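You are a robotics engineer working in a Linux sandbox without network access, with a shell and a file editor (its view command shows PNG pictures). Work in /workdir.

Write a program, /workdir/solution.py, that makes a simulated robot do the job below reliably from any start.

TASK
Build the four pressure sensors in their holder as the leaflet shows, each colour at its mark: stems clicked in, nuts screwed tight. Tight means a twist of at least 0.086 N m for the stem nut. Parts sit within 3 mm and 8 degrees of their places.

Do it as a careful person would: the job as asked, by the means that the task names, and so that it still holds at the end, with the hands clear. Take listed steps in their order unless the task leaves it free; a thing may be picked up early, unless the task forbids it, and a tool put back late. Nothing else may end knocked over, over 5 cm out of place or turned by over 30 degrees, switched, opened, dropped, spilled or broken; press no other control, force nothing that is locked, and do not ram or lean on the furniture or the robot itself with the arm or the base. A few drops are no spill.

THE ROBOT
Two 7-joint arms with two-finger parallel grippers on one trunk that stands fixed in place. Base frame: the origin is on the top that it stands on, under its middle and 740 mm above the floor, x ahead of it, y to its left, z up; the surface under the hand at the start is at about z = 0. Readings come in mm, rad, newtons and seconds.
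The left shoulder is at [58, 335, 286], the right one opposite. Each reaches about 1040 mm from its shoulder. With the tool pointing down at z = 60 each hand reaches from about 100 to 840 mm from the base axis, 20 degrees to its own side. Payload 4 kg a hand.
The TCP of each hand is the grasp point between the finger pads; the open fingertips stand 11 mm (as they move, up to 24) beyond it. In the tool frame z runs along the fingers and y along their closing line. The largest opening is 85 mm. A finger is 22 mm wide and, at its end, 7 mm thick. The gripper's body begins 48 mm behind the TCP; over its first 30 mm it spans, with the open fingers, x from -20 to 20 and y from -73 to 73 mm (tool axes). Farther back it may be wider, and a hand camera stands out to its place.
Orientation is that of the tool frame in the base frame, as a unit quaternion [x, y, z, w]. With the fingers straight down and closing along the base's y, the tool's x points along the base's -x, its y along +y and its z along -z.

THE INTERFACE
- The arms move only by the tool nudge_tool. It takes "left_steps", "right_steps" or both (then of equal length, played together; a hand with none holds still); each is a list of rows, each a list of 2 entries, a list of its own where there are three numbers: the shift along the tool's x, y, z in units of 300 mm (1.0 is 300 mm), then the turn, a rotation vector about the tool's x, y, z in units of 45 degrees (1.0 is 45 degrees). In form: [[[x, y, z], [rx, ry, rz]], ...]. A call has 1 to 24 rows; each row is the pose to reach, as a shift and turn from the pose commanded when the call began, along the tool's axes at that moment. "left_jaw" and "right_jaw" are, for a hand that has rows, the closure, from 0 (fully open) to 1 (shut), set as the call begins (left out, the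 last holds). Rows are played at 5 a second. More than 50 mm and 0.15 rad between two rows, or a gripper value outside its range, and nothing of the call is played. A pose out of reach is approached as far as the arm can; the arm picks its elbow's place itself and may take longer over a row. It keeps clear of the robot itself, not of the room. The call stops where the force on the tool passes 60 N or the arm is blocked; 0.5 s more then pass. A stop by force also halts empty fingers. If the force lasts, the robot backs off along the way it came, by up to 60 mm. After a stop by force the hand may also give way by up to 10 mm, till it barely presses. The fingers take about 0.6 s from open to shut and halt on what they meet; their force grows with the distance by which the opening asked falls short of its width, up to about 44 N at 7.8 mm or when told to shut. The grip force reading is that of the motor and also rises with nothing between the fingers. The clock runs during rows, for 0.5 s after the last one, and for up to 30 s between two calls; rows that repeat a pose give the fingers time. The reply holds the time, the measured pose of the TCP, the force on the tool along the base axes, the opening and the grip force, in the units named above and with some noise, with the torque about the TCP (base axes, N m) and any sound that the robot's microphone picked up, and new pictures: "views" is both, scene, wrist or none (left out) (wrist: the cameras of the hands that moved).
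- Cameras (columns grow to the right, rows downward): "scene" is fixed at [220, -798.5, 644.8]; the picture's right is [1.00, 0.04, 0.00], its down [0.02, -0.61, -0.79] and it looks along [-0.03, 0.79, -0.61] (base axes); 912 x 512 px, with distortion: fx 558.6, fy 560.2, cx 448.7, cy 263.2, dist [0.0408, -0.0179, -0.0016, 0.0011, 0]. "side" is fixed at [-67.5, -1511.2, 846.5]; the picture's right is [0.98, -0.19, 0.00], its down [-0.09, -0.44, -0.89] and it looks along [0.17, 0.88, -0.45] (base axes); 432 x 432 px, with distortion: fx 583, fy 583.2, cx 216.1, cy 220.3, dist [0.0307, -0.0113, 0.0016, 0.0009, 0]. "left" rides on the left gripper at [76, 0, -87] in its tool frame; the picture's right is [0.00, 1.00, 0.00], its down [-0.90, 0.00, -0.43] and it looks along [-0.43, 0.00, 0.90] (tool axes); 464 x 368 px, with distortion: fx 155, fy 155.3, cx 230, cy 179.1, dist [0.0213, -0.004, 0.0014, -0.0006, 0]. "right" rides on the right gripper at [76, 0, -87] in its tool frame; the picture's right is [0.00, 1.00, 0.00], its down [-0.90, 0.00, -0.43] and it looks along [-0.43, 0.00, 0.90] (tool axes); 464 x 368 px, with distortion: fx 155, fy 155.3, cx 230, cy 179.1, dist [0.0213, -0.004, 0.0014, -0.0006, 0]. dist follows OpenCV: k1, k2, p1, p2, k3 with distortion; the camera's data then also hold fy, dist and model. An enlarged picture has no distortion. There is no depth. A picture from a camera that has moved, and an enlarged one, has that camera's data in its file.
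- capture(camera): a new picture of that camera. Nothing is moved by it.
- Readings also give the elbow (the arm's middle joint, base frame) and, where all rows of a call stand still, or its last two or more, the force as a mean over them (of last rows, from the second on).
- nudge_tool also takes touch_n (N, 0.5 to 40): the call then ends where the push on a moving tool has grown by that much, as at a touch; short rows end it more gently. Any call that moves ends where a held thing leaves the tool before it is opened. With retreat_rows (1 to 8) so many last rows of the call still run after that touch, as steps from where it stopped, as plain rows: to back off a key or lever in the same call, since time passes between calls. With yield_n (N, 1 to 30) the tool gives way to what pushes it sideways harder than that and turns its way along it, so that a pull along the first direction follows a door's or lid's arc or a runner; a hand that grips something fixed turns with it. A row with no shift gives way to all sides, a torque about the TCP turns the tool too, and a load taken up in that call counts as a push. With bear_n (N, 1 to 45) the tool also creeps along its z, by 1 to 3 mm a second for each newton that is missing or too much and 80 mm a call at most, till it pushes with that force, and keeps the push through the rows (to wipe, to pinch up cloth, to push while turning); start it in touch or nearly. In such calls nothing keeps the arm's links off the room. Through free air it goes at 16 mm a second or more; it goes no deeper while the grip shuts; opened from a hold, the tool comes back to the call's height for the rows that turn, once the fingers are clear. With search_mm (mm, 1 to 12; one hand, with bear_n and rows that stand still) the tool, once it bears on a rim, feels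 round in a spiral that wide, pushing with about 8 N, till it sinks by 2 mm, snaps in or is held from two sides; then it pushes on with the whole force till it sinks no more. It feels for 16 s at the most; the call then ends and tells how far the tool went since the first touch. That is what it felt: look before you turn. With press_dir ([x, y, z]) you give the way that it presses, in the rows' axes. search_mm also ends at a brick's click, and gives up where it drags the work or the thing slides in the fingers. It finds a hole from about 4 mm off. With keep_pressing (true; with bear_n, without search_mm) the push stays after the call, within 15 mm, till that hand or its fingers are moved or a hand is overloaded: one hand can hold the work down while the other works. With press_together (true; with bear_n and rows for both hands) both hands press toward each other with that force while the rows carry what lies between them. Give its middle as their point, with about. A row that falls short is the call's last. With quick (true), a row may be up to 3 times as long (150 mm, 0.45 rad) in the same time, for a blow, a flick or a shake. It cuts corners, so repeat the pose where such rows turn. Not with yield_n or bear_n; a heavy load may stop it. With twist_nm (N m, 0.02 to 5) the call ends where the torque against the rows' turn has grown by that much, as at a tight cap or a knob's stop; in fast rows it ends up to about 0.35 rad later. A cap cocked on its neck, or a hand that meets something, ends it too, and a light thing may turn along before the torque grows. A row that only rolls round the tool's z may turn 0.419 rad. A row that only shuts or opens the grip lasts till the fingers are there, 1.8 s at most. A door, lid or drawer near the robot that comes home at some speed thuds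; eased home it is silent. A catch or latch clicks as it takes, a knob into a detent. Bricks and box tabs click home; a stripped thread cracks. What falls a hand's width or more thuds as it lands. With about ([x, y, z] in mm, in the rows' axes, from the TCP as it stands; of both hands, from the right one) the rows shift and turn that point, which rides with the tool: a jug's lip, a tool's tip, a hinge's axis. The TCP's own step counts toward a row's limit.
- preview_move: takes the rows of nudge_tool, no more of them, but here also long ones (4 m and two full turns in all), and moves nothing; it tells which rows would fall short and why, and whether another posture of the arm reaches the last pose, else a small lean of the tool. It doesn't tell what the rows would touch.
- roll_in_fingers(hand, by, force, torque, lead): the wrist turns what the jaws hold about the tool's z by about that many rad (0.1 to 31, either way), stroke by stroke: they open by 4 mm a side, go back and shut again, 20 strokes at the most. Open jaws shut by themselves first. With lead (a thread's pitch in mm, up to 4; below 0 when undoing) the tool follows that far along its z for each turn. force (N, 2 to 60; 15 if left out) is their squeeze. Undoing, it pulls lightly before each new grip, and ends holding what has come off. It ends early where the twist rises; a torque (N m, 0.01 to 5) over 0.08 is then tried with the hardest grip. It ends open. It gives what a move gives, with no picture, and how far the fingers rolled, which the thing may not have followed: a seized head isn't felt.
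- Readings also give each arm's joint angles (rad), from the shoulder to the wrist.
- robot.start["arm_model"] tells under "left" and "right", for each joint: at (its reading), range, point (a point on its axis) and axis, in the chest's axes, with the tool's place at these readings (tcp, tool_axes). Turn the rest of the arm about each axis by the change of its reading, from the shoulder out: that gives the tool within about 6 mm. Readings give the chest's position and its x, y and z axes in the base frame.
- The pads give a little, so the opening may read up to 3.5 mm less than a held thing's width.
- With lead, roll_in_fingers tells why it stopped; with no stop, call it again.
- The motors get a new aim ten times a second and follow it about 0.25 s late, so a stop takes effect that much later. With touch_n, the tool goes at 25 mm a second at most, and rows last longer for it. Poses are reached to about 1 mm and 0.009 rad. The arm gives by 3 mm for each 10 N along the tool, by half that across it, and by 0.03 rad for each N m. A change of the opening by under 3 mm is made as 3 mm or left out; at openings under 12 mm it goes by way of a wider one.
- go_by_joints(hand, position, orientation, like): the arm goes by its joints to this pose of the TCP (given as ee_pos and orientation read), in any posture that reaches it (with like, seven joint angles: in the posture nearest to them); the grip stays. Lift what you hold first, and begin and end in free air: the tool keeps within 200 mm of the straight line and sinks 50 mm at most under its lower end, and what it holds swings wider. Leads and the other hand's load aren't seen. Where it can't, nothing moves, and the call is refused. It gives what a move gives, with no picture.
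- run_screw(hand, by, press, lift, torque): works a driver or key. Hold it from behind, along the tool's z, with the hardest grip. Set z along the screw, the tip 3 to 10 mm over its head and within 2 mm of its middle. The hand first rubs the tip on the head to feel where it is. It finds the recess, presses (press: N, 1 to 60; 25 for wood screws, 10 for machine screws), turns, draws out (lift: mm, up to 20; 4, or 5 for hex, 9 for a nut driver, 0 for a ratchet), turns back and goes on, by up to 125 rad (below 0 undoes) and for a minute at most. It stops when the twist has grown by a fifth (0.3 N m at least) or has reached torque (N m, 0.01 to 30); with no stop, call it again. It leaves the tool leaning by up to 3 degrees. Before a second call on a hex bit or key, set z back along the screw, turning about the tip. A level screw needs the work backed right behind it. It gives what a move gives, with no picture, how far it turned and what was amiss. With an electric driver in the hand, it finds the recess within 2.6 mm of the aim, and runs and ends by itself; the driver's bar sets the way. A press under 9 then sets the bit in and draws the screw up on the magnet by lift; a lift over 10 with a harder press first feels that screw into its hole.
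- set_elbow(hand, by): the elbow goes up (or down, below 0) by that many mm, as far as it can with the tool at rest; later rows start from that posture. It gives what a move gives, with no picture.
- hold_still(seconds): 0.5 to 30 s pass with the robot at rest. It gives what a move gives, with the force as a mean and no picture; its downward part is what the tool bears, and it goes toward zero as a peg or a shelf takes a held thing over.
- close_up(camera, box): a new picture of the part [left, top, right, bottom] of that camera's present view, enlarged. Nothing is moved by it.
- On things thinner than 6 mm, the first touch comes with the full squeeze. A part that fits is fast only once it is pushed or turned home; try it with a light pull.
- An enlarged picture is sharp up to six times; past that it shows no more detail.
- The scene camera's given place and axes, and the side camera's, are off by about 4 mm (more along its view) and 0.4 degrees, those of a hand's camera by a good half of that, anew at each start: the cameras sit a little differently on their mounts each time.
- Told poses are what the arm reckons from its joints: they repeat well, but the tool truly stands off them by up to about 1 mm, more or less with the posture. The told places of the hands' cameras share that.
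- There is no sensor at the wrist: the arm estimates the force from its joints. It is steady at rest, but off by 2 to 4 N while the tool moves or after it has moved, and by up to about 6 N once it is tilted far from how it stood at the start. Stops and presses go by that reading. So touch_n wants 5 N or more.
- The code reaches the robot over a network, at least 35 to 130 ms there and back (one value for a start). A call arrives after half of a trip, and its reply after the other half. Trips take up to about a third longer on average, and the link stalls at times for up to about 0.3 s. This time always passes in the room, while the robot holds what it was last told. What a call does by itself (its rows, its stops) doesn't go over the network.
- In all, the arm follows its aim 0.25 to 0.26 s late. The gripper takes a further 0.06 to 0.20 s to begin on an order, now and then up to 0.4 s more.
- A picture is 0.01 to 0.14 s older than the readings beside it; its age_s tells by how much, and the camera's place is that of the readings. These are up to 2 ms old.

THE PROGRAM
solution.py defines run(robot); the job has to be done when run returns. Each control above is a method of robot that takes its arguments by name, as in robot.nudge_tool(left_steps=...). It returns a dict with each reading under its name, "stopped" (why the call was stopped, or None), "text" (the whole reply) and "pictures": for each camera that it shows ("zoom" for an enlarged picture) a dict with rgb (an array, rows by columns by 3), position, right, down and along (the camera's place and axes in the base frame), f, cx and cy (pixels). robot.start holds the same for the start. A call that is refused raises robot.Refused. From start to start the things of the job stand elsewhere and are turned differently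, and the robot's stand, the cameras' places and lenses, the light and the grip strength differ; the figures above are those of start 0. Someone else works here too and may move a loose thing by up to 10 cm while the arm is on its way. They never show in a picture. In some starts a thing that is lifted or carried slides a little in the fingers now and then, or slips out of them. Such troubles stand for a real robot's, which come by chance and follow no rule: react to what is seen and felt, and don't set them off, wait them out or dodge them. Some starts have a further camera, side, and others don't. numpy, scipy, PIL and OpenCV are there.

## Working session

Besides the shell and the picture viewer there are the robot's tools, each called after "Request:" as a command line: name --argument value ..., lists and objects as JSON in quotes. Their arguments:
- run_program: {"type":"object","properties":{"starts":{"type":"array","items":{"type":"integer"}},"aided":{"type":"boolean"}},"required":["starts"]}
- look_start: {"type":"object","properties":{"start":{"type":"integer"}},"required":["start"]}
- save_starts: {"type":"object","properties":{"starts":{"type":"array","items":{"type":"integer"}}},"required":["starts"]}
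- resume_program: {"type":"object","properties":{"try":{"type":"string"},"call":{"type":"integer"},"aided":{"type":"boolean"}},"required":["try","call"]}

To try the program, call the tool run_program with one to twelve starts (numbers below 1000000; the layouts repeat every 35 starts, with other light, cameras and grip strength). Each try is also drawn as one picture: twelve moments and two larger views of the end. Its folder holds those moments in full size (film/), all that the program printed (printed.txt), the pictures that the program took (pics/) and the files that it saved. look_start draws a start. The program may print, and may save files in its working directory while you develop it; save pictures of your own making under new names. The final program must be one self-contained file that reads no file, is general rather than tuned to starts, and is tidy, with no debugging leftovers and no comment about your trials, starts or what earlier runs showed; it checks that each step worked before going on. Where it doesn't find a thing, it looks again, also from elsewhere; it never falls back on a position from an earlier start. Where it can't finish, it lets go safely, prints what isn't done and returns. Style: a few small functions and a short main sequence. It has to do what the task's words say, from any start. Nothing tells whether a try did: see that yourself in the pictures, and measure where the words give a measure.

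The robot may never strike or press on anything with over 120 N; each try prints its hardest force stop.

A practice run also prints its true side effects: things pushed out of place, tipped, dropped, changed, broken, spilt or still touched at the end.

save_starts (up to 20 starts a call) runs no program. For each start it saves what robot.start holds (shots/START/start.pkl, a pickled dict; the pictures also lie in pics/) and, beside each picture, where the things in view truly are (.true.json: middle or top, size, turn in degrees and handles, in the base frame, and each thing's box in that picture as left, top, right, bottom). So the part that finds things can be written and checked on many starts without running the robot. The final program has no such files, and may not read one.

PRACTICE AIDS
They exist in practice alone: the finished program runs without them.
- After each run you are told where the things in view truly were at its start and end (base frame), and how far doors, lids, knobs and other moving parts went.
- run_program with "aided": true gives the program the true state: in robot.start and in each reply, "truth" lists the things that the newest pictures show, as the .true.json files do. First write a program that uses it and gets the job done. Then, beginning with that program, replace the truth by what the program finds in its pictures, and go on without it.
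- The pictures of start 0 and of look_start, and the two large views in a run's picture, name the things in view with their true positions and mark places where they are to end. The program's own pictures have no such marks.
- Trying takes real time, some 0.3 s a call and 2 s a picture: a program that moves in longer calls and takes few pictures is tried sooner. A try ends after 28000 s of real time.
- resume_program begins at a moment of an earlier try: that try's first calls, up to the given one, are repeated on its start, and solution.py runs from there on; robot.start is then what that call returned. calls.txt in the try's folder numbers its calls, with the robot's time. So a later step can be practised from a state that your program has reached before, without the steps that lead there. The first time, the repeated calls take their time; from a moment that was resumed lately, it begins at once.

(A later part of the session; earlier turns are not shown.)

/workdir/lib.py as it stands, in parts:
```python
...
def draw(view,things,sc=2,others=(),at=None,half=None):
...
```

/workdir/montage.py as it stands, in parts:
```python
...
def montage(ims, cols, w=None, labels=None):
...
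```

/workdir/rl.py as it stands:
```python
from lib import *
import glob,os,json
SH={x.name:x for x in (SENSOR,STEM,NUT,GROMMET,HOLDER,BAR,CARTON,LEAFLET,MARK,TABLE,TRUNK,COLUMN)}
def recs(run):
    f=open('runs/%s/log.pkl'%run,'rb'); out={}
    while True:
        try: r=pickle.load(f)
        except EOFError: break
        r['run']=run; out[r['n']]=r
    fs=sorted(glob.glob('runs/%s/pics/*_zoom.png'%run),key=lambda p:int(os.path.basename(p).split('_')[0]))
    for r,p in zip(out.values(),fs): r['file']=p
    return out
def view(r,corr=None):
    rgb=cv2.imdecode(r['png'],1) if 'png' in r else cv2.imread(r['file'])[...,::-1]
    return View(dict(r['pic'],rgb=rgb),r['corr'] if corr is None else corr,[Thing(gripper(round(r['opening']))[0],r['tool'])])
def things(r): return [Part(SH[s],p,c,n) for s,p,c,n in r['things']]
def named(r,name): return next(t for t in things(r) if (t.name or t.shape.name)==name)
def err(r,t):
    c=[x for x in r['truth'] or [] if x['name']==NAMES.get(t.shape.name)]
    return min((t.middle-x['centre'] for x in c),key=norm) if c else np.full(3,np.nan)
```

Request:
run_program --starts '[6,7,8,14]' --aided true

```text
start 6: the program ran to its end; ended at 2572 s after 1176 calls; force stops 0; side effects: none; picture: runs/024_start6/film.png
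truly, at the start (base frame, mm): wheel sensor middle [248.0, 260.0, 9.0], turned 99.0 degrees; rubber grommet middle [206.0, -72.0, 5.0], turned -78.0 degrees; wheel sensor middle [155.0, 422.0, 9.0], turned -94.0 degrees; rubber grommet middle [136.0, 106.0, 5.0], turned 140.0 degrees; wheel sensor middle [228.0, 324.0, 9.0], turned -68.0 degrees; rubber grommet middle [60.0, -81.0, 5.0], turned 98.0 degrees; wheel sensor middle [336.0, 443.0, 9.0], turned -12.0 degrees; rubber grommet middle [72.0, 202.0, 5.0], turned 144.0 degrees; sensor stem middle [305.0, -281.0, 34.0], turned -119.0 degrees; stem nut middle [90.0, -132.0, 11.0], turned 42.0 degrees; sensor stem middle [221.0, -307.0, 6.0], turned -107.0 degrees; stem nut middle [154.0, -167.0, 11.0], turned -126.0 degrees; sensor stem middle [322.0, -188.0, 6.0], turned -40.0 degrees; stem nut middle [136.0, -313.0, 11.0], turned 12.0 degrees; sensor stem middle [225.0, -227.0, 6.0], turned 11.0 degrees; stem nut middle [160.0, -5.0, 11.0], turned -31.0 degrees
truly, at the end (base frame, mm): wheel sensor middle [280.0, 175.0, 17.0], turned 91.0 degrees; rubber grommet middle [206.0, -72.0, 5.0], turned -79.0 degrees; wheel sensor middle [196.0, -3.0, 13.0], turned 88.0 degrees; rubber grommet middle [212.0, -1.0, 29.0], turned 100.0 degrees; wheel sensor middle [199.0, 22.0, 18.0], turned 180.0 degrees; rubber grommet middle [279.0, 175.0, 33.0], turned -111.0 degrees; wheel sensor middle [279.0, -35.0, 17.0], turned -90.0 degrees; rubber grommet middle [72.0, 202.0, 5.0], turned 144.0 degrees; sensor stem middle [280.0, 175.0, 43.0], turned 6.0 degrees; stem nut middle [280.0, 175.0, 54.0], turned -56.0 degrees; sensor stem middle [221.0, -307.0, 6.0], turned -107.0 degrees; stem nut middle [154.0, -167.0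, 11.0], turned -126.0 degrees; sensor stem middle [322.0, -188.0, 6.0], turned -40.0 degrees; stem nut middle [136.0, -313.0, 11.0], turned 12.0 degrees; sensor stem middle [279.0, -35.0, 43.0], turned -163.0 degrees; stem nut middle [158.0, -4.0, 11.0], turned -31.0 degrees
red sensor: it slipped out of the fingers
yellow sensor: it slipped out of the fingers
green sensor: it slipped out of the fingers
blue sensor: it slipped out of the fingers
yellow sensor: no hand can get there
yellow sensor: no hand can get there
yellow sensor: no hand can get there
yellow sensor: no hand can get there
yellow sensor: no hand can get there
yellow sensor: no hand can get there
yellow sensor: no hand can get there
yellow sensor: no hand can get there
red sensor's stem: it slipped out of the fingers
blue sensor's stem: it slipped out of the fingers
red sensor's grommet: it slipped out of the fingers
blue sensor's grommet: it slipped out of the fingers
blue sensor's grommet: it is not to be seen
blue sensor's grommet: its top is -5 mm off its height
blue sensor's grommet: it is not to be seen
blue sensor's grommet: its top is -5 mm off its height
blue sensor's grommet: it is not to be seen
blue sensor's grommet: its top is -5 mm off its height
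blue sensor's grommet: it is not to be seen
blue sensor's grommet: its top is -5 mm off its height
blue sensor's grommet: it is not to be seen
red sensor's nut: it slipped out of the fingers
not done: yellow sensor, green sensor, yellow sensor's stem, green sensor's stem, yellow sensor's grommet, green sensor's grommet, blue sensor's grommet, yellow sensor's nut, green sensor's nut, blue sensor's nut
calls 1176 sim 2572 real 3589 cpu 1616 {'find_part': 63, 'survey': 36, 'inspect': 50, 'reach_for': 1097, 'pick': 1098, 'carry': 309, 'build_in': 1604, 'shove': 119}

start 7: the program ran to its end; ended at 1961 s after 1184 calls; force stops 0; side effects: none; picture: runs/024_start7/film.png
truly, at the start (base frame, mm): wheel sensor middle [314.0, 259.0, 9.0], turned 153.0 degrees; rubber grommet middle [309.0, -4.0, 5.0], turned 165.0 degrees; wheel sensor middle [166.0, 343.0, 9.0], turned 149.0 degrees; rubber grommet middle [204.0, 12.0, 5.0], turned -173.0 degrees; wheel sensor middle [450.0, 232.0, 9.0], turned -76.0 degrees; rubber grommet middle [301.0, -122.0, 5.0], turned 14.0 degrees; wheel sensor middle [476.0, 299.0, 9.0], turned 5.0 degrees; rubber grommet middle [472.0, 151.0, 5.0], turned 60.0 degrees; sensor stem middle [327.0, -291.0, 6.0], turned -41.0 degrees; stem nut middle [192.0, -149.0, 11.0], turned 54.0 degrees; sensor stem middle [408.0, -330.0, 6.0], turned -20.0 degrees; stem nut middle [230.0, -239.0, 11.0], turned 0.0 degrees; sensor stem middle [384.0, -133.0, 14.0], turned -71.0 degrees; stem nut middle [264.0, -316.0, 11.0], turned -130.0 degrees; sensor stem middle [400.0, -167.0, 6.0], turned -120.0 degrees; stem nut middle [136.0, -25.0, 11.0], turned -62.0 degrees
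truly, at the end (base frame, mm): wheel sensor middle [380.0, 124.0, 17.0], turned 90.0 degrees; rubber grommet middle [381.0, -15.0, 33.0], turned -176.0 degrees; wheel sensor middle [380.0, 55.0, 17.0], turned -90.0 degrees; rubber grommet middle [204.0, 12.0, 5.0], turned -173.0 degrees; wheel sensor middle [380.0, -15.0, 17.0], turned -89.0 degrees; rubber grommet middle [379.0, 124.0, 33.0], turned -92.0 degrees; wheel sensor middle [380.0, -86.0, 17.0], turned -90.0 degrees; rubber grommet middle [381.0, -85.0, 33.0], turned 39.0 degrees; sensor stem middle [380.0, 124.0, 43.0], turned 93.0 degrees; stem nut middle [380.0, 124.0, 54.0], turned 44.0 degrees; sensor stem middle [379.0, 57.0, 52.0], turned -166.0 degrees; stem nut middle [230.0, -239.0, 11.0], turned 0.0 degrees; sensor stem middle [380.0, -15.0, 43.0], turned -75.0 degrees; stem nut middle [380.0, -15.0, 54.0], turned 73.0 degrees; sensor stem middle [380.0, -86.0, 43.0], turned -66.0 degrees; stem nut middle [380.0, -86.0, 54.0], turned 178.0 degrees
red sensor: it slipped out of the fingers
yellow sensor: it slipped out of the fingers
green sensor: it slipped out of the fingers
blue sensor: it slipped out of the fingers
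red sensor: no hand can get there
green sensor's stem: it slipped out of the fingers
red sensor's stem: it slipped out of the fingers
yellow sensor's stem: it slipped out of the fingers
green sensor's stem: it slipped out of the fingers
blue sensor's stem: it slipped out of the fingers
yellow sensor's stem: its top is 9 mm off its height
blue sensor's stem: it is no longer there
yellow sensor's stem: it is not to be seen
yellow sensor's stem: its top is 9 mm off its height
yellow sensor's stem: it is not to be seen
yellow sensor's stem: its sensor is not to be seen
yellow sensor's stem: its sensor is not to be seen
yellow sensor's stem: its sensor is not to be seen
red sensor's grommet: it slipped out of the fingers
green sensor's grommet: the fingers did not get hold of it
blue sensor's grommet: it slipped out of the fingers
green sensor's grommet: it slipped out of the fingers
green sensor's grommet: the fingers did not get hold of it
red sensor's nut: it slipped out of the fingers
green sensor's nut: it slipped out of the fingers
blue sensor's nut: it slipped out of the fingers
blue sensor's nut: the fingers did not get hold of it
not done: yellow sensor's stem, yellow sensor's grommet, yellow sensor's nut
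calls 1184 sim 1961 real 1820 cpu 160 {'find_part': 37, 'survey': 24, 'inspect': 29, 'reach_for': 80, 'pick': 82, 'carry': 20, 'build_in': 146}

start 8: the program ran to its end; ended at 2288 s after 1312 calls; force stops 0; side effects: none; picture: runs/024_start8/film.png
truly, at the start (base frame, mm): wheel sensor middle [247.0, 181.0, 9.0], turned -174.0 degrees; rubber grommet middle [401.0, 134.0, 5.0], turned -68.0 degrees; wheel sensor middle [151.0, 149.0, 9.0], turned 124.0 degrees; rubber grommet middle [198.0, -106.0, 5.0], turned -1.0 degrees; wheel sensor middle [271.0, 92.0, 9.0], turned -173.0 degrees; rubber grommet middle [465.0, -233.0, 5.0], turned -92.0 degrees; wheel sensor middle [407.0, 210.0, 9.0], turned -108.0 degrees; rubber grommet middle [213.0, -22.0, 5.0], turned 124.0 degrees; sensor stem middle [405.0, -405.0, 6.0], turned -71.0 degrees; stem nut middle [196.0, -277.0, 11.0], turned -113.0 degrees; sensor stem middle [441.0, -451.0, 6.0], turned -41.0 degrees; stem nut middle [266.0, -249.0, 11.0], turned 12.0 degrees; sensor stem middle [269.0, -154.0, 6.0], turned 143.0 degrees; stem nut middle [272.0, -389.0, 11.0], turned -75.0 degrees; sensor stem middle [344.0, -337.0, 6.0], turned 5.0 degrees; stem nut middle [151.0, -250.0, 11.0], turned -1.0 degrees
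truly, at the end (base frame, mm): 
red sensor: it slipped out of the fingers
yellow sensor: it slipped out of the fingers
green sensor: it slipped out of the fingers
blue sensor: it slipped out of the fingers
red sensor: its sensor is not to be seen
red sensor: its sensor is not to be seen
red sensor: its sensor is not to be seen
red sensor: its sensor is not to be seen
red sensor: its sensor is not to be seen
red sensor: its sensor is not to be seen
green sensor's stem: it slipped out of the fingers
yellow sensor's stem: it slipped out of the fingers
green sensor's stem: it does not go in
blue sensor's stem: it slipped out of the fingers
green sensor's stem: the right arm fell short (stopped in row 4 (right hand): the arm was blocked; the commanded pose is now the measured one)
green sensor's stem: its top is -7 mm off its height
green sensor's stem: it is not to be seen
green sensor's stem: its sensor is not to be seen
green sensor's stem: its sensor is not to be seen
green sensor's stem: its sensor is not to be seen
green sensor's stem: its sensor is not to be seen
yellow sensor's grommet: the fingers did not get hold of it
blue sensor's grommet: it slipped out of the fingers
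yellow sensor's grommet: it slipped out of the fingers
blue sensor's grommet: the fingers did not get hold of it
blue sensor's grommet: the fingers did not get hold of it
yellow sensor's nut: it slipped out of the fingers
blue sensor's nut: it slipped out of the fingers
blue sensor's nut: no hand can get there
blue sensor's nut: the fingers did not get hold of it
not done: red sensor, red sensor's stem, green sensor's stem, red sensor's grommet, green sensor's grommet, red sensor's nut, green sensor's nut
calls 1312 sim 2288 real 2528 cpu 339 {'find_part': 60, 'survey': 44, 'inspect': 32, 'reach_for': 139, 'pick': 140, 'carry': 77, 'build_in': 326, 'shove': 42}

start 14: the program ran to its end; ended at 1005 s after 554 calls; force stops 0; side effects: none; picture: runs/024_start14/film.png
truly, at the start (base frame, mm): wheel sensor middle [204.0, 34.0, 9.0], turned -11.0 degrees; rubber grommet middle [151.0, 50.0, 5.0], turned -22.0 degrees; wheel sensor middle [295.0, 266.0, 9.0], turned 136.0 degrees; rubber grommet middle [449.0, 183.0, 5.0], turned -47.0 degrees; wheel sensor middle [315.0, 139.0, 9.0], turned 81.0 degrees; rubber grommet middle [244.0, -79.0, 5.0], turned -99.0 degrees; wheel sensor middle [523.0, 232.0, 9.0], turned -153.0 degrees; rubber grommet middle [477.0, -316.0, 5.0], turned -12.0 degrees; sensor stem middle [338.0, -381.0, 34.0], turned -106.0 degrees; stem nut middle [234.0, -392.0, 11.0], turned -30.0 degrees; sensor stem middle [369.0, -487.0, 6.0], turned -74.0 degrees; stem nut middle [169.0, -379.0, 11.0], turned 54.0 degrees; sensor stem middle [292.0, -278.0, 6.0], turned -130.0 degrees; stem nut middle [117.0, -504.0, 11.0], turned -132.0 degrees; sensor stem middle [318.0, -329.0, 6.0], turned 15.0 degrees; stem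 nut middle [175.0, -209.0, 11.0], turned -16.0 degrees
truly, at the end (base frame, mm): wheel sensor middle [260.0, 1.0, 35.0], turned 90.0 degrees; wheel sensor middle [259.0, -2.0, 13.0], turned -89.0 degrees; rubber grommet middle [449.0, 183.0, 5.0], turned -47.0 degrees; wheel sensor middle [380.0, -116.0, 17.0], turned -90.0 degrees; rubber grommet middle [244.0, -79.0, 5.0], turned -99.0 degrees; wheel sensor middle [380.0, -185.0, 17.0], turned 90.0 degrees; rubber grommet middle [477.0, -316.0, 5.0], turned -12.0 degrees; sensor stem middle [338.0, -381.0, 34.0], turned -106.0 degrees; stem nut middle [234.0, -392.0, 11.0], turned -30.0 degrees; sensor stem middle [369.0, -487.0, 6.0], turned -74.0 degrees; stem nut middle [169.0, -379.0, 11.0], turned 54.0 degrees; sensor stem middle [292.0, -278.0, 6.0], turned -130.0 degrees; stem nut middle [117.0, -504.0, 11.0], turned -132.0 degrees; sensor stem middle [318.0, -329.0, 6.0], turned 15.0 degrees; stem nut middle [175.0, -209.0, 11.0], turned -16.0 degrees; leaflet middle [598.0, -40.0, 133.0], turned -83.0 degrees
red sensor: it slipped out of the fingers
yellow sensor: it is no longer there
green sensor: it slipped out of the fingers
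blue sensor: it slipped out of the fingers
red sensor: it slipped out of the fingers
yellow sensor: the left arm fell short (stopped in row 1 (left hand): the held thing left the tool; the commanded pose is now the measured one)
green sensor: no hand can get there
yellow sensor: it slipped out of the fingers
red sensor: it does not go in
yellow sensor: it is not to be seen
red sensor: it is not to be seen
CRASH TypeError: 'NoneType' object is not subscriptable
calls 554 sim 1005 real 1205 cpu 187 {'find_part': 26, 'survey': 22, 'reach_for': 60, 'pick': 61, 'carry': 90, 'build_in': 173}
```

```bash
cd /workdir; grep -vE "^ *[0-9]+ +[0-9.]+ +(\. (nudge|set_e)|tilt)" runs/024_start14/log.txt | awk '$1>=75' | grep -E "build_in|CHAOS|TROUBLE|settle|find_part|< carry|File|Error" | sed -e 's/  */ /g; s/\[ /[/g' | cut -c1-130 | head -90
```

```text
 81 94.9 > build_in red sensor
 86 99.0 < find_part red sensor 0.97,[204.5 34. 0. ] [204.5 34. 8.5] ax[0.19 0.98 0. ] ERR[0.5 -0. -0.5] 
 86 99.0 < settle red sensor [204.5 34. 0. ] [204.5 34. 8.5] ax[0.19 0.98 0. ] ERR[0.5 -0. -0.5] 
 95 115.4 CHAOS drop red sensor at [-12.1 0.6 30.3]
 96 116.8 TROUBLE it slipped out of the fingers
 96 116.8 > build_in yellow sensor
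 104 128.6 < find_part yellow sensor 0.78,[295.6 265.9 0. ] [295.6 265.9 8.5] ax[0.7 0.72 0. ] ERR[0.6 -0.1 -0.5] 
 104 128.6 < settle yellow sensor [295.5 265.9 0. ] [295.5 265.9 8.5] ax[0.69 0.72 0. ] ERR[0.5 -0.1 -0.5] 
 108 132.8 TROUBLE it is no longer there
 108 132.8 > build_in green sensor
 113 138.5 < find_part green sensor 0.97,[314.6 139.1 0. ] [314.6 139.1 8.5] ax[-0.99 0.16 0. ] ERR[-0.4 0.1 -0.5] 
 113 138.5 < settle green sensor [314.6 139.1 0. ] [314.6 139.1 8.5] ax[-0.99 0.16 0. ] ERR[-0.4 0.1 -0.5] 
 122 155.3 CHAOS drop green sensor at [-4.3 18.5 70.8]
 123 156.4 TROUBLE it slipped out of the fingers
 123 156.4 > build_in blue sensor
 130 164.3 < find_part blue sensor 0.94,[523.4 232.6 0. ] [523.4 232.6 8.5] ax[-0.46 0.89 0. ] ERR[0.4 0.6 -0.5] 
 130 164.3 < settle blue sensor [523.4 232.6 0. ] [523.4 232.6 8.5] ax[-0.46 0.89 0. ] ERR[0.4 0.6 -0.5] 
 141 189.9 CHAOS drop blue sensor at [24.1 75.9 109.7]
 142 191.3 TROUBLE it slipped out of the fingers
 142 191.3 > build_in red sensor
 147 197.5 < find_part red sensor 0.56,[376.9 16.6 28. ] [378.2 25. 28. ] ax[-0.99 0.15 0. ] ERR[-0.8 -0. 3. ] cpu1.8
 147 197.5 < settle red sensor [376.9 16.6 28. ] [378.2 25. 28. ] ax[-0.99 0.15 0. ] ERR[-0.8 -0. 3. ] 
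 157 230.8 TROUBLE it slipped out of the fingers
 157 230.8 > build_in yellow sensor
 159 231.3 TROUBLE the left arm fell short (stopped in row 1 (left hand): the held thing left the tool; the commanded pose is now 
 159 231.3 > build_in green sensor
 165 237.0 < find_part green sensor 0.95,[369.1 -94. 15. ] [369.1 -94. 23.5] ax[0.48 0.88 0. ] ERR[-10.9 7. -0.5] 
 165 237.0 < settle green sensor [369.1 -94. 15. ] [369.1 -94. 23.5] ax[0.48 0.88 0. ] ERR[-10.9 7. -0.5] 
 177 268.0 < carry [380.3 -115.2 8. ],True 
 180 272.9 TROUBLE no hand can get there
 180 272.9 > build_in blue sensor
 185 277.4 < find_part blue sensor 0.00, None 
 195 289.1 < find_part blue sensor 0.72,[474.9 -168.5 17. ] [474.9 -168.5 8.5] ax[1. 0.07 0. ] ERR[94.9 -67.5 -15.5] 
 204 303.3 < find_part blue sensor 0.66,[475.4 -169. 17. ] [475.4 -169. 8.5] ax[0.99 0.13 0. ] ERR[95.4 -68. -15.5] 
 204 303.3 < settle blue sensor [475.4 -168.1 17. ] [475.4 -168.1 8.5] ax[1. 0.08 0. ] ERR[95.4 -67.1 -15.5] 
 216 351.1 < carry [255.8 32.6 28. ],False cpu10.0
 218 353.7 > build_in red sensor
 223 360.3 < find_part red sensor 0.62,[249.9 14. 13. ] [245.7 21.4 13. ] ax[-0.87 -0.5 0. ] ERR[-133.3 -3.6 -12. ] cpu1.3
 223 360.3 < settle red sensor [249.9 14. 13. ] [245.7 21.3 13. ] ax[-0.87 -0.5 0. ] ERR[-133.3 -3.7 -12. ] 
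 233 425.7 < carry [267.4 -15.8 13. ],False cpu17.2
 235 430.4 > build_in yellow sensor
 242 441.3 < find_part yellow sensor 0.00, None 
 250 446.2 < find_part yellow sensor 0.84,[215.5 312.6 -0. ] [215.5 312.6 8.5] ax[0.63 0.78 0. ] ERR[0.5 -0.4 -0.5] 
 255 451.5 < find_part yellow sensor 0.79,[215.4 312.1 0. ] [215.4 312.1 8.5] ax[0.63 0.78 0. ] ERR[0.4 -0.9 -0.5] 
 255 451.5 < settle yellow sensor [215.4 312.1 0. ] [215.4 312.1 8.5] ax[0.63 0.78 0. ] ERR[0.4 -0.9 -0.5] 
 264 468.8 CHAOS drop yellow sensor at [-0.3 73.3 35.8]
 265 470.0 TROUBLE it slipped out of the fingers
 265 470.0 > build_in green sensor
 272 479.3 > build_in blue sensor
 277 483.7 < find_part blue sensor 0.88,[221.1 74.7 17. ] [221.1 74.7 8.5] ax[0.99 0.13 0. ] ERR[-157.9 49.7 -16.5] 
 277 483.7 < settle blue sensor [221.1 74.7 17. ] [221.1 74.7 8.5] ax[0.99 0.13 0. ] ERR[-157.9 49.7 -16.5] 
 290 527.1 < carry [267.4 84.2 28. ],False cpu6.3
 292 532.0 > build_in red sensor
 298 537.5 < find_part red sensor 0.77,[267.5 -15.8 13. ] [260.1 -20. 13. ] ax[0.5 -0.87 0. ] ERR[0.1 -0. 0. ] 
 298 537.5 < settle red sensor [267.5 -15.8 13. ] [260.1 -20.1 13. ] ax[0.5 -0.87 0. ] ERR[0.1 -0.1 0. ] 
 313 571.9 < carry [380.3 24.8 8. ],True 
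 320 596.0 < carry [380.3 24.8 8. ],True 
 327 620.5 < carry [380.3 24.8 8. ],True 
 334 645.1 < carry [380.3 24.8 8. ],True 
 341 662.8 < carry [380.3 24.8 8. ],True 
 349 688.5 < carry [380.3 24.8 8. ],True 
 356 712.9 < carry [380.3 24.8 8. ],True 
 363 737.6 < carry [380.3 24.8 8. ],True 
 370 784.3 < carry [260. 0. 0.],False cpu51.2
 372 787.5 TROUBLE it does not go in
 372 787.5 > build_in yellow sensor
 377 792.1 < find_part yellow sensor 0.00, None 
 388 804.2 < find_part yellow sensor 0.36,[341.2 -34.4 21. ] [332.7 -34.5 21. ] ax[0. -1. 0.] ERR[73.7 -32.5 8. ] 
 438 847.1 < find_part yellow sensor 0.48,[320.9 -36.5 36. ] [329.4 -36.7 36. ] ax[0. -0. -1.] ERR[69.4 -37.7 1. ] cpu1.5
 443 855.5 < find_part yellow sensor 0.26,[344.1 -50.9 21. ] [335.6 -51. 21. ] ax[0.01 -1. 0. ] ERR[-44.4 65. 4. ] 
 443 855.5 TROUBLE it is not to be seen
 443 855.5 > build_in blue sensor
 448 860.4 < find_part blue sensor 0.81,[268.1 84.9 28. ] [260.7 80.7 28. ] ax[-0. -0. -1.] ERR[-0.3 -0.3 0. ] 
 448 860.4 < settle blue sensor [268.1 85. 28. ] [260.7 80.8 28. ] ax[-0. -0. -1.] ERR[-0.3 -0.2 0. ] 
 463 891.8 < carry [380.3 -185.2 8. ],True 
 473 908.5 > build_in red sensor
 478 912.6 < find_part red sensor 0.37,[258.9 1.9 17. ] [258.9 1.9 8.5] ax[1. 0. 0.] ERR[-0.1 3.9 -4.5] cpu1.1
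 489 926.3 < find_part red sensor 0.59,[255.4 5.9 17. ] [255.4 5.9 8.5] ax[1. 0. 0.] ERR[-3.6 7.9 -4.5] cpu2.4
 489 926.3 < find_part yellow sensor 0.41,[340.9 -53.4 21. ] [332.4 -53.5 21. ] ax[0. -1. 0.] ERR[-47.6 62.5 4. ] 
 494 933.7 < find_part red sensor 0.14,[275.3 -7.7 28. ] [273.9 0.7 28. ] ax[-0. 0. -1.] ERR[13.9 -0.3 -7. ] cpu1.3
 549 995.3 < find_part red sensor 0.51,[261.6 8. 17. ] [261.6 8. 8.5] ax[1. 0.02 0. ] ERR[2.6 10. -4.5] cpu1.8
 549 995.3 < find_part yellow sensor 0.27,[343.4 -54.4 21. ] [334.9 -54.4 21. ] ax[0.01 -1. 0. ] ERR[-45.1 61.6 4. ] cpu2.0
 554 1005.3 < find_part red sensor 0.05,[269.3 -1.9 28. ] [277.8 -2.3 28. ] ax[0. -0. -1.] ERR[17.8 -3.3 -7. ] cpu1.2
 554 1005.3 TROUBLE it is not to be seen
 554 1005.3 > build_in yellow sensor
 File "solution.py", line 1476, in run
 File "solution.py", line 1379, in run
 File "solution.py", line 1356, in build_step
 build_in(cell, part)
 File "solution.py", line 1439, in f
```

```bash
cd /workdir && ./lg 024_start14 147 160 200; ./lg 024_start14 177 181 200;  tail -12 runs/024_start14/log.txt | cut -c1-150; cat > tmp/a.py <<'E'
from rl import *
R=recs('024_start14'); ims=[]
for n in (145,147,163,165,375,377,441,443,476):
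    if n in R: ims.append(draw(view(R[n]),[],1))
cv2.imwrite('tmp/m.png',montage(ims,3))
E
python3 - < tmp/a.py
```

```text
 147 197.5 < find_part red sensor 0.56,[376.9 16.6 28. ] [378.2 25. 28. ] ax[-0.99 0.15 0. ] ERR[-0.8 -0. 3. ] cpu1.8
 147 197.5 < settle red sensor [376.9 16.6 28. ] [378.2 25. 28. ] ax[-0.99 0.15 0. ] ERR[-0.8 -0. 3. ] 
 147 197.5 < inspect red sensor True cpu1.9
 147 197.5 > pick red sensor
 147 197.5 > reach_for red sensor
 149 209.3 . nudge l 15 [380.7 37.2 75.6] F [-1.2 0.4 -0.8] Tz 0.25 o32.0 g0 
 150 212.1 . set_e l 0 {'by': 300} [380.2 37.4 75.6] F [-0.9 1.5 -0.7] Tz 0.27 o32.0 g0 
 151 213.6 . nudge l 3 {'left_jaw': 0.23} [380.2 37.4 75.6] F [-0.9 1.6 -0.6] Tz 0.28 o66.0 g0 
 151 213.6 < reach_for red sensor left,[0. -9.5 21.5],56 cpu6.2
 151 213.6 tilt 45 q [0.09 0.74 -0.16 2.15 -1.32 0.7 -0.41]
 152 213.6 < track red sensor 0.44 [379.9 27.5 28. ] ax[0.99 -0.12 0. ] ERR[0.9 2.5 3. ] 
 153 214.9 . nudge l 3 [381.9 40.6 75.5] F [-0.8 1.7 -1.4] Tz 0.41 o66.0 g0 
 154 219.7 . nudge l 21 {'touch_n': 6} [381.4 39.7 37.7] F [0. 2.3 0.1] Tz 0.32 o66.0 g0 
 155 221.1 . nudge l 3 {'left_jaw': 0.45} [381.1 39.5 38.3] F [-1. 2. 3.1] Tz 0.41 o58.0 g37 
 155 221.1 < pick red sensor left cpu6.2
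 155 221.1 > carry 
 157 230.8 . nudge l 24 [301.8 30.1 69.9] F [2.4 2.2 -2.5] Tz 0.19 o47.2 g0 
 157 230.8 TROUBLE it slipped out of the fingers
 157 230.8 > build_in yellow sensor
 157 230.8 > inspect yellow sensor
 159 231.3 . nudge l 23 [301.8 29.9 70.1] F [2.5 1.7 -1.5] Tz 0.13 o46.8 g0 stopped in row 1 (left hand): the held thing left the tool
 159 231.3 TROUBLE the left arm fell short (stopped in row 1 (left hand): the held thing left the tool
 159 231.3 > build_in green sensor
 159 231.3 > inspect green sensor
 177 268.0 . set_e l 0 {'by': 300} [371.6 -115.2 66.5] F [0.1 0.8 0.6] Tz -0.04 o26.0 g39 
 177 268.0 < carry [380.3 -115.2 8. ],True 
 177 268.0 tilt 45 q [1.45 0.84 0.13 1.83 1.22 0.71 -2.43]
 177 268.0 > insert 
 178 269.2 . nudge l 3 [372.2 -114.7 51.3] F [1.3 2. -0.6] Tz -0.22 o26.0 g38 
 179 271.5 . nudge l 9 {'touch_n': 6} [371.6 -115.7 39.6] F [-1.1 1.6 1.8] Tz -0.22 o26.0 g39 TOUCH9
 180 272.9 . nudge l 3 {'left_jaw': 0.56} [371.6 -115.8 39.5] F [-0.5 1. 1.4] Tz -0.20 o36.8 g0 
 180 272.9 > press green sensor
 180 272.9 > stand_over green sensor
 180 272.9 TROUBLE no hand can get there
 180 272.9 > build_in blue sensor
 180 272.9 > inspect blue sensor
               ~^^^^^^^^^
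  File "solution.py", line 1287, in stand_over
    others = [thing for thing in cell.others(sensor) if norm((thing.middle - sensor.middle)[:2]) > 8]
                                                                             ^^^^^^^^^^^^^
  File "solution.py", line 230, in middle
    return carried(self.pose, self.shape.middle)[0]
           ~~~~~~~^^^^^^^^^^^^^^^^^^^^^^^^^^^^^^
  File "solution.py", line 44, in carried
    return points @ np.swapaxes(pose[..., :3, :3], -1, -2) + pose[..., None, :3, 3]
                                ~~~~^^^^^^^^^^^^^
TypeError: 'NoneType' object is not subscriptable
```

View /workdir/tmp/m.png

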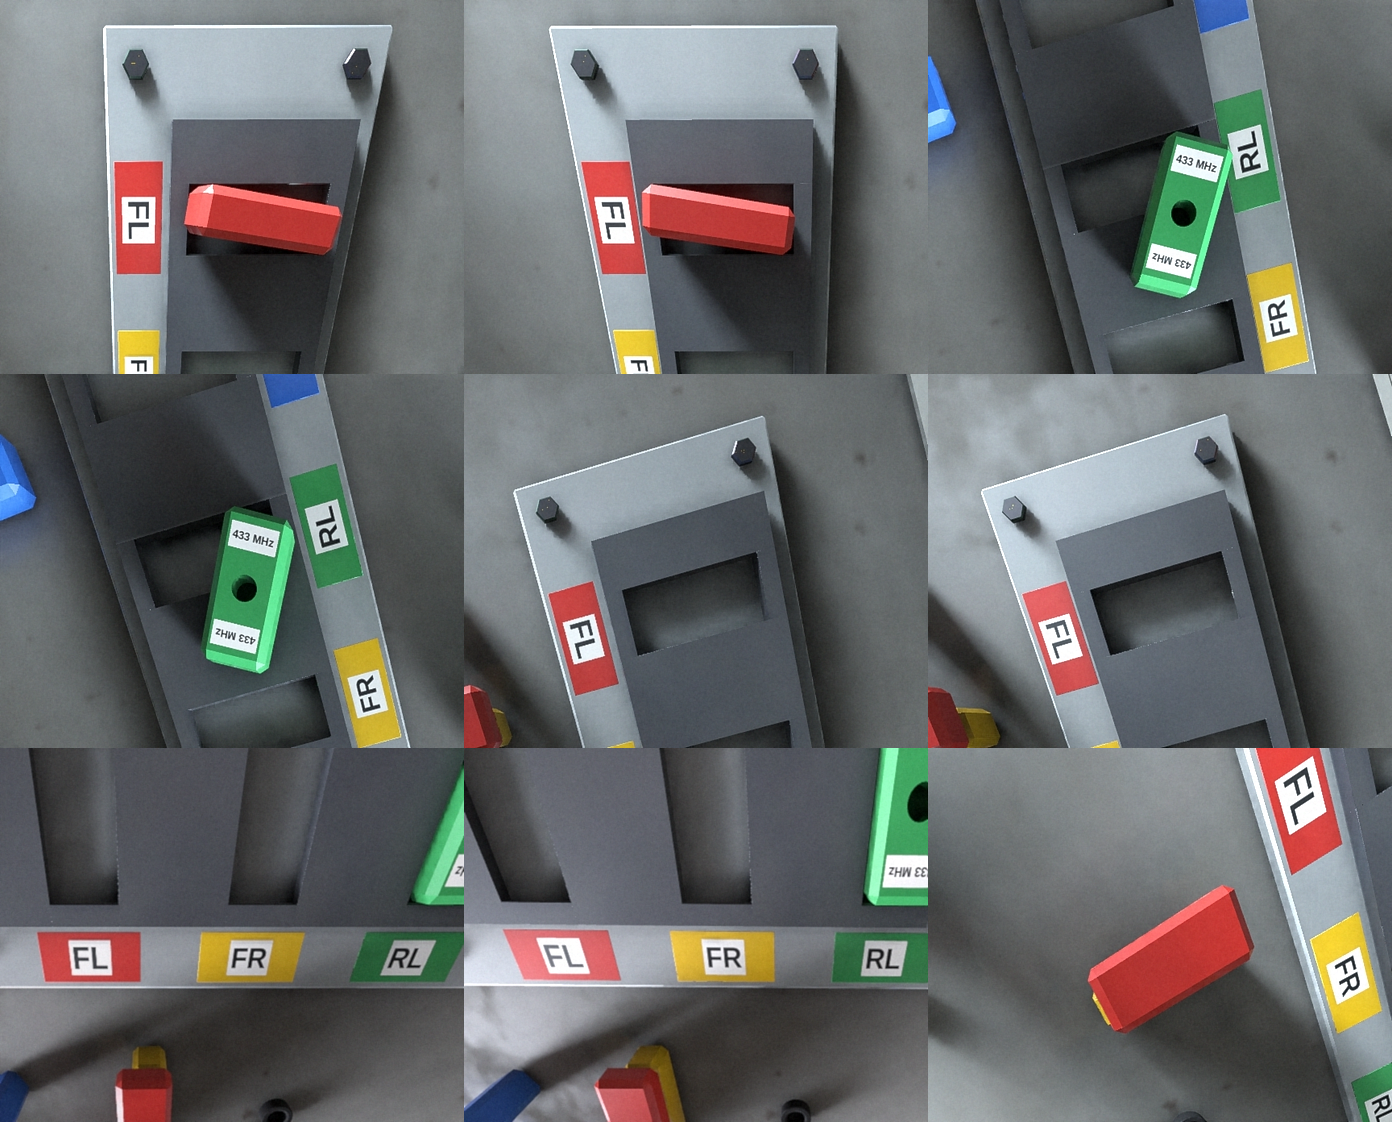

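```bash
cd /workdir && ./lg 024_start14 298 327 170 | grep -v "set_e\|> "; ./lg 024_start14 210 218 170 | grep -v "set_e\|> "; ls runs/024_start14/film; grep -n "" runs/024_start14/calls.txt | sed -n '316,319p' | cut -c1-300
```

```text
 298 537.5 < track yellow sensor's grommet 0.85 [243.8 -79.1 4.5] ax[0. 0. 1.] ERR[-0.2 -0.1 -0.5] 
 298 537.5 < find_part red sensor 0.77,[267.5 -15.8 13. ] [260.1 -20. 13. ] ax[0.5 -0.87 0. ] ERR[0.1 -0. 0. ] 
 298 537.5 < settle red sensor [267.5 -15.8 13. ] [260.1 -20.1 13. ] ax[0.5 -0.87 0. ] ERR[0.1 -0.1 0. ] 
 298 537.5 < inspect red sensor True 
 300 542.6 . nudge r 17 [533.8 -333.6 365.5] F [-1.1 -0.9 -0.3] Tz 0.07 o37.2 g0 
 303 549.9 . nudge l 24 [242.6 -29.2 70.1] F [1.4 0.8 2.3] Tz -0.10 o27.9 g0 
 304 551.1 . nudge l 3 [244.3 -30.1 62.2] F [-0.6 -0.1 3.3] Tz 0.04 o27.9 g0 
 305 552.6 . nudge l 3 {'left_jaw': 0.22} [244.3 -30.1 62.2] F [-0.8 -0.2 3.4] Tz 0.05 o66.0 g0 
 305 552.6 < reach_for red sensor left,[0. -11.1 27.7],56 
 305 552.6 tilt 30 q [1.39 0.73 -0.09 1.88 0.7 0.91 0.61]
 306 552.6 < track red sensor 0.55 [261. -19.2 13. ] ax[-0.5 0.87 0. ] ERR[1. 0.8 -0. ] 
 307 554.0 . nudge l 3 [244.2 -28.9 61.8] F [-1.5 -1.5 2.8] Tz 0.10 o66.0 g0 
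 308 558.7 . nudge l 21 {'touch_n': 6} [244.5 -29.2 23.9] F [0.5 0.5 3. ] Tz 0.03 o66.0 g0 
 309 560.3 . nudge l 3 {'left_jaw': 0.45} [244.4 -29.2 23.9] F [0.4 0.5 3. ] Tz 0.02 o56.0 g31 
 309 560.3 < pick red sensor left 
 311 565.9 . nudge l 24 [350.9 -13.7 110. ] F [-0.5 -3.2 0.5] Tz 0.00 o56.0 g32 
 312 569.7 . nudge l 16 [380.9 14.3 67.8] F [2.2 -0.3 12.6] Tz 0.39 o56.0 g32 
 313 571.9 < carry [380.3 24.8 8. ],True 
 313 571.9 tilt 60 q [1.15 1.31 0.23 0.86 0.3 1.9 -2.59]
 314 573.0 . nudge l 3 [381.5 13.7 59.9] F [2.2 2.3 36.5] Tz 0.30 o57.2 g35 
 315 574.3 . nudge l 11 {'touch_n': 6} [380.6 13.8 60.8] F [1.6 -3. 2.6] Tz 0.32 o57.2 g34 TOUCH3
 316 575.7 . nudge l 16 {'touch_n': 12} [380. 13.9 61.1] F [1.2 -1.8 1.7] Tz 0.22 o57.2 g34 TOUCH4
 317 592.7 . nudge l 2 {'bear_n': 10, 'search_mm': 4} [381.2 18. 60.6] F [2.4 -2.7 8.5] Tz 0.18 o57.2 g34 the left tool went since the first touch: [1.3, 4.0, -0.4]
 318 593.9 . nudge l 3 [379.5 18.5 76.7] F [0.3 -2.3 -0.8] Tz 0.12 o57.2 g34 
 320 596.0 . nudge l 7 [379.6 14.6 60.4] F [3.7 -3.3 2.4] Tz 0.58 o57.2 g34 
 320 596.0 < carry [380.3 24.8 8. ],True 
 320 596.0 tilt 60 q [1.16 1.32 0.27 0.86 0.26 1.88 -2.58]
 321 597.2 . nudge l 3 [380.4 14. 59.9] F [-0.4 -1.2 28.7] Tz 0.50 o57.2 g35 
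 322 598.5 . nudge l 11 {'touch_n': 6} [380.5 13.8 59.4] F [0.9 -2.9 1. ] Tz 0.24 o57.6 g35 TOUCH4
 323 600.1 . nudge l 15 {'touch_n': 12} [379.9 13.6 59.4] F [2.5 -1.7 0.8] Tz 0.47 o57.6 g35 TOUCH5
 324 617.3 . nudge l 2 {'bear_n': 10, 'search_mm': 4} [377.4 15.5 55. ] F [3.1 -0.6 10.4] Tz 0.39 o56.8 g33 the left tool went since the first touch: [-2.5, 1.0, -4.6]
 325 618.5 . nudge l 3 [375.9 15.2 71.3] F [1.3 -1.5 -1.5] Tz 0.28 o56.8 g32 
 327 620.5 . nudge l 7 [379.3 13.5 60.3] F [3. -4. 3.6] Tz 0.53 o56.8 g32 
 327 620.5 < carry [380.3 24.8 8. ],True 
 327 620.5 tilt 60 q [1.18 1.32 0.3 0.87 0.24 1.87 -2.56]
 210 325.9 . nudge l 3 [464.8 -168.9 69.7] F [0.9 0. -1.1] Tz 0.02 o36.8 g0 
 211 330.7 . nudge l 21 {'touch_n': 6} [464.9 -168.3 31.9] F [-0.4 0.6 1.6] Tz 0.00 o36.8 g0 
 212 332.3 . nudge l 3 {'left_jaw': 0.8} [464.9 -168.4 32. ] F [-0.2 0.5 2. ] Tz 0.00 o26.0 g33 
 212 332.3 < pick blue sensor left cpu13.4
 214 347.8 . nudge l 24 [268.5 1.4 149.6] F [3.6 -2.1 1.6] Tz 0.40 o26.0 g32 
 215 350.0 . nudge l 8 [248.4 19.8 63.3] F [0. -0.8 17.3] Tz 0.28 o26.0 g33 
 216 351.1 < carry [255.8 32.6 28. ],False cpu10.0
 216 351.1 tilt 46 q [1.28 0.94 -0.22 1.63 0.62 1.37 0.24]
 217 352.3 . nudge l 24 {'touch_n': 6} [248.8 19.5 63.3] F [1.9 -1.2 2. ] Tz 0.34 o26.0 g33 TOUCH3
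 218 353.7 . nudge l 3 {'left_jaw': 0.56} [247.6 19.7 63.2] F [1.3 -1.2 1.6] Tz 0.26 o37.2 g0 
00_0s.png
01_35s.png
02_73s.png
03_104s.png
04_157s.png
05_197s.png
06_276s.png
07_388s.png
08_553s.png
09_710s.png
10_924s.png
11_1005s.png
316:316 575.7 s nudge_tool
317:317 592.7 s nudge_tool
318:318 593.9 s nudge_tool
319:319 594.0 s preview_move
```

```bash
cd /workdir && cat > ev <<'E'
#!/bin/bash
# ev run from to [width]: main events
awk -v a=$2 -v b=$3 '$1>=a && $1<=b' runs/$1/log.txt | grep -E "> build_in|CHAOS|TROUBLE|settle|find_part|< carry|> shove|> swivel|Error" | sed -e 's/  */ /g; s/\[ /[/g; s/ cpu.*//; s/ sensor.s//' -e 's/^ *\([0-9]*\) [0-9.]* /\1 /' -e 's/\(find_part [a-z ]*[0-9.]*\),\[[^]]*\]/\1/; s/\(settle [a-z ]*\)\[[^]]*\]/\1/' | awk '/find_part/{if(p)print p; p=$0; next} /settle/{split(p,a," "); sub(/settle/,"seen "a[6]); p=""} {if(p)print p; p=""; print}' | cut -c1-${4:-110}
E
chmod +x ev; ./ev 024_start6 80 420 | head -70
```

```text
84 > build_in red sensor
90 < seen 0.86 red sensor  [248. 258.3 8.5] ax[0.99 0.16 0. ] ERR[-0. -1.7 -0.5] 
99 CHAOS drop red sensor at [-11.7 28.4 28.9]
100 TROUBLE it slipped out of the fingers
100 > build_in yellow sensor
106 < seen 0.88 yellow sensor  [155.7 421. 8.5] ax[1. -0.07 0. ] ERR[0.7 -1. -0.5] 
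120 CHAOS drop yellow sensor at [-22.2 51. 72.8]
121 TROUBLE it slipped out of the fingers
121 > build_in green sensor
129 < seen 0.82 green sensor  [228.8 323. 8.5] ax[0.93 0.38 0. ] ERR[0.8 -1. -0.5] 
139 CHAOS drop green sensor at [-17.7 95.7 112.9]
140 TROUBLE it slipped out of the fingers
140 > build_in blue sensor
147 < seen 0.95 blue sensor  [335.8 442.1 8.5] ax[0.2 0.98 0. ] ERR[-0.2 -0.9 -0.5] 
157 CHAOS drop blue sensor at [18.3 20.4 179.8]
158 TROUBLE it slipped out of the fingers
158 > build_in red sensor
165 < seen 0.88 red sensor  [255.3 195.3 23.5] ax[-0.65 0.76 0. ] ERR[0.3 -0.7 -0.5] 
177 < carry [260. -140. 0.],False
179 > build_in yellow sensor
185 < find_part yellow sensor 0.03 [235.1 114.4 21. ] ax[-0.22 -0.98 0. ] ERR[-36.9 28.4 -3. ]
192 < find_part yellow sensor 0.59 [271.9 84.8 23.5] ax[-0.98 0.2 0. ] ERR[-0.1 -1.2 -0.5]
198 < seen 0.61 yellow sensor  [272.6 85.5 25.1] ax[-0.97 0.24 0.05] ERR[0.6 -0.5 1.1] 
209 < carry [200. 0. 17.],False
211 > build_in green sensor
216 < find_part green sensor 0.00, None 
227 < find_part green sensor 0.86 [363.9 154.4 13. ] ax[0.29 -0.96 0. ] ERR[-0.1 -0.6 0. ] 
235 < seen 0.88 green sensor  [363.9 153.8 13. ] ax[0.28 -0.96 0. ] ERR[-0.1 -1.2 0. ] 
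246 < carry [200. 11.5 13. ],False
248 > build_in blue sensor
253 < seen 0.87 blue sensor  [310.4 -33.1 23.5] ax[0.67 0.74 0. ] ERR[-0.6 -1.1 -0.5] 
263 < carry [279.4 -36.7 8. ],True 
274 > build_in red sensor
279 < seen 0.95 red sensor  [259.9 -139.7 8.5] ax[-0.49 0.87 0. ] ERR[-1.1 -0.7 -0.5] 
291 < carry [280.3 173.3 8. ],True 
304 > build_in yellow sensor
309 < seen 0.62 yellow sensor  [196. -3.1 14.7] ax[-0.99 0.06 -0.16] ERR[-0. -1.1 1.7] 
309 TROUBLE no hand can get at it
309 > shove yellow sensor
309 TROUBLE no hand can get there
309 > build_in green sensor
314 < seen 0.73 green sensor  [198.9 20.7 19.5] ax[0.98 -0. 0.18] ERR[-0.1 -1.3 1.5] 
323 < carry [200. 28.5 13. ],False
325 > build_in yellow sensor
331 < seen 0.68 yellow sensor  [195.9 -3. 15. ] ax[0.99 -0.06 0.15] ERR[-0.1 -1. 2. ] 
331 TROUBLE no hand can get at it
331 > shove yellow sensor
331 TROUBLE no hand can get there
331 > build_in green sensor
336 < seen 0.73 green sensor  [199.2 21. 19.5] ax[0.98 -0. 0.18] ERR[0.2 -1. 1.5] 
345 < carry [200. 28.5 13. ],False
347 > build_in yellow sensor
353 < seen 0.67 yellow sensor  [195.8 -3.1 14.9] ax[0.99 -0.06 0.15] ERR[-0.2 -1.1 1.9] 
353 TROUBLE no hand can get at it
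353 > shove yellow sensor
353 TROUBLE no hand can get there
353 > build_in green sensor
358 < seen 0.76 green sensor  [199.2 20.2 19.6] ax[0.98 -0.01 0.18] ERR[0.2 -0.8 1.6] 
367 < carry [200. 28.5 13. ],False
369 > build_in yellow sensor
375 < seen 0.68 yellow sensor  [195.7 -3.4 14.8] ax[0.99 -0.04 0.16] ERR[-0.3 -1.4 1.8] 
375 TROUBLE no hand can get at it
375 > shove yellow sensor
375 TROUBLE no hand can get there
375 > build_in green sensor
380 < seen 0.73 green sensor  [199.3 20. 19.4] ax[0.98 0.01 0.18] ERR[0.3 -1. 1.4] 
389 < carry [200. 28.5 13. ],False
391 > build_in yellow sensor
397 < seen 0.67 yellow sensor  [195.8 -3.7 14.8] ax[0.99 -0.04 0.15] ERR[-0.2 -0.7 1.8] 
397 TROUBLE no hand can get at it
```

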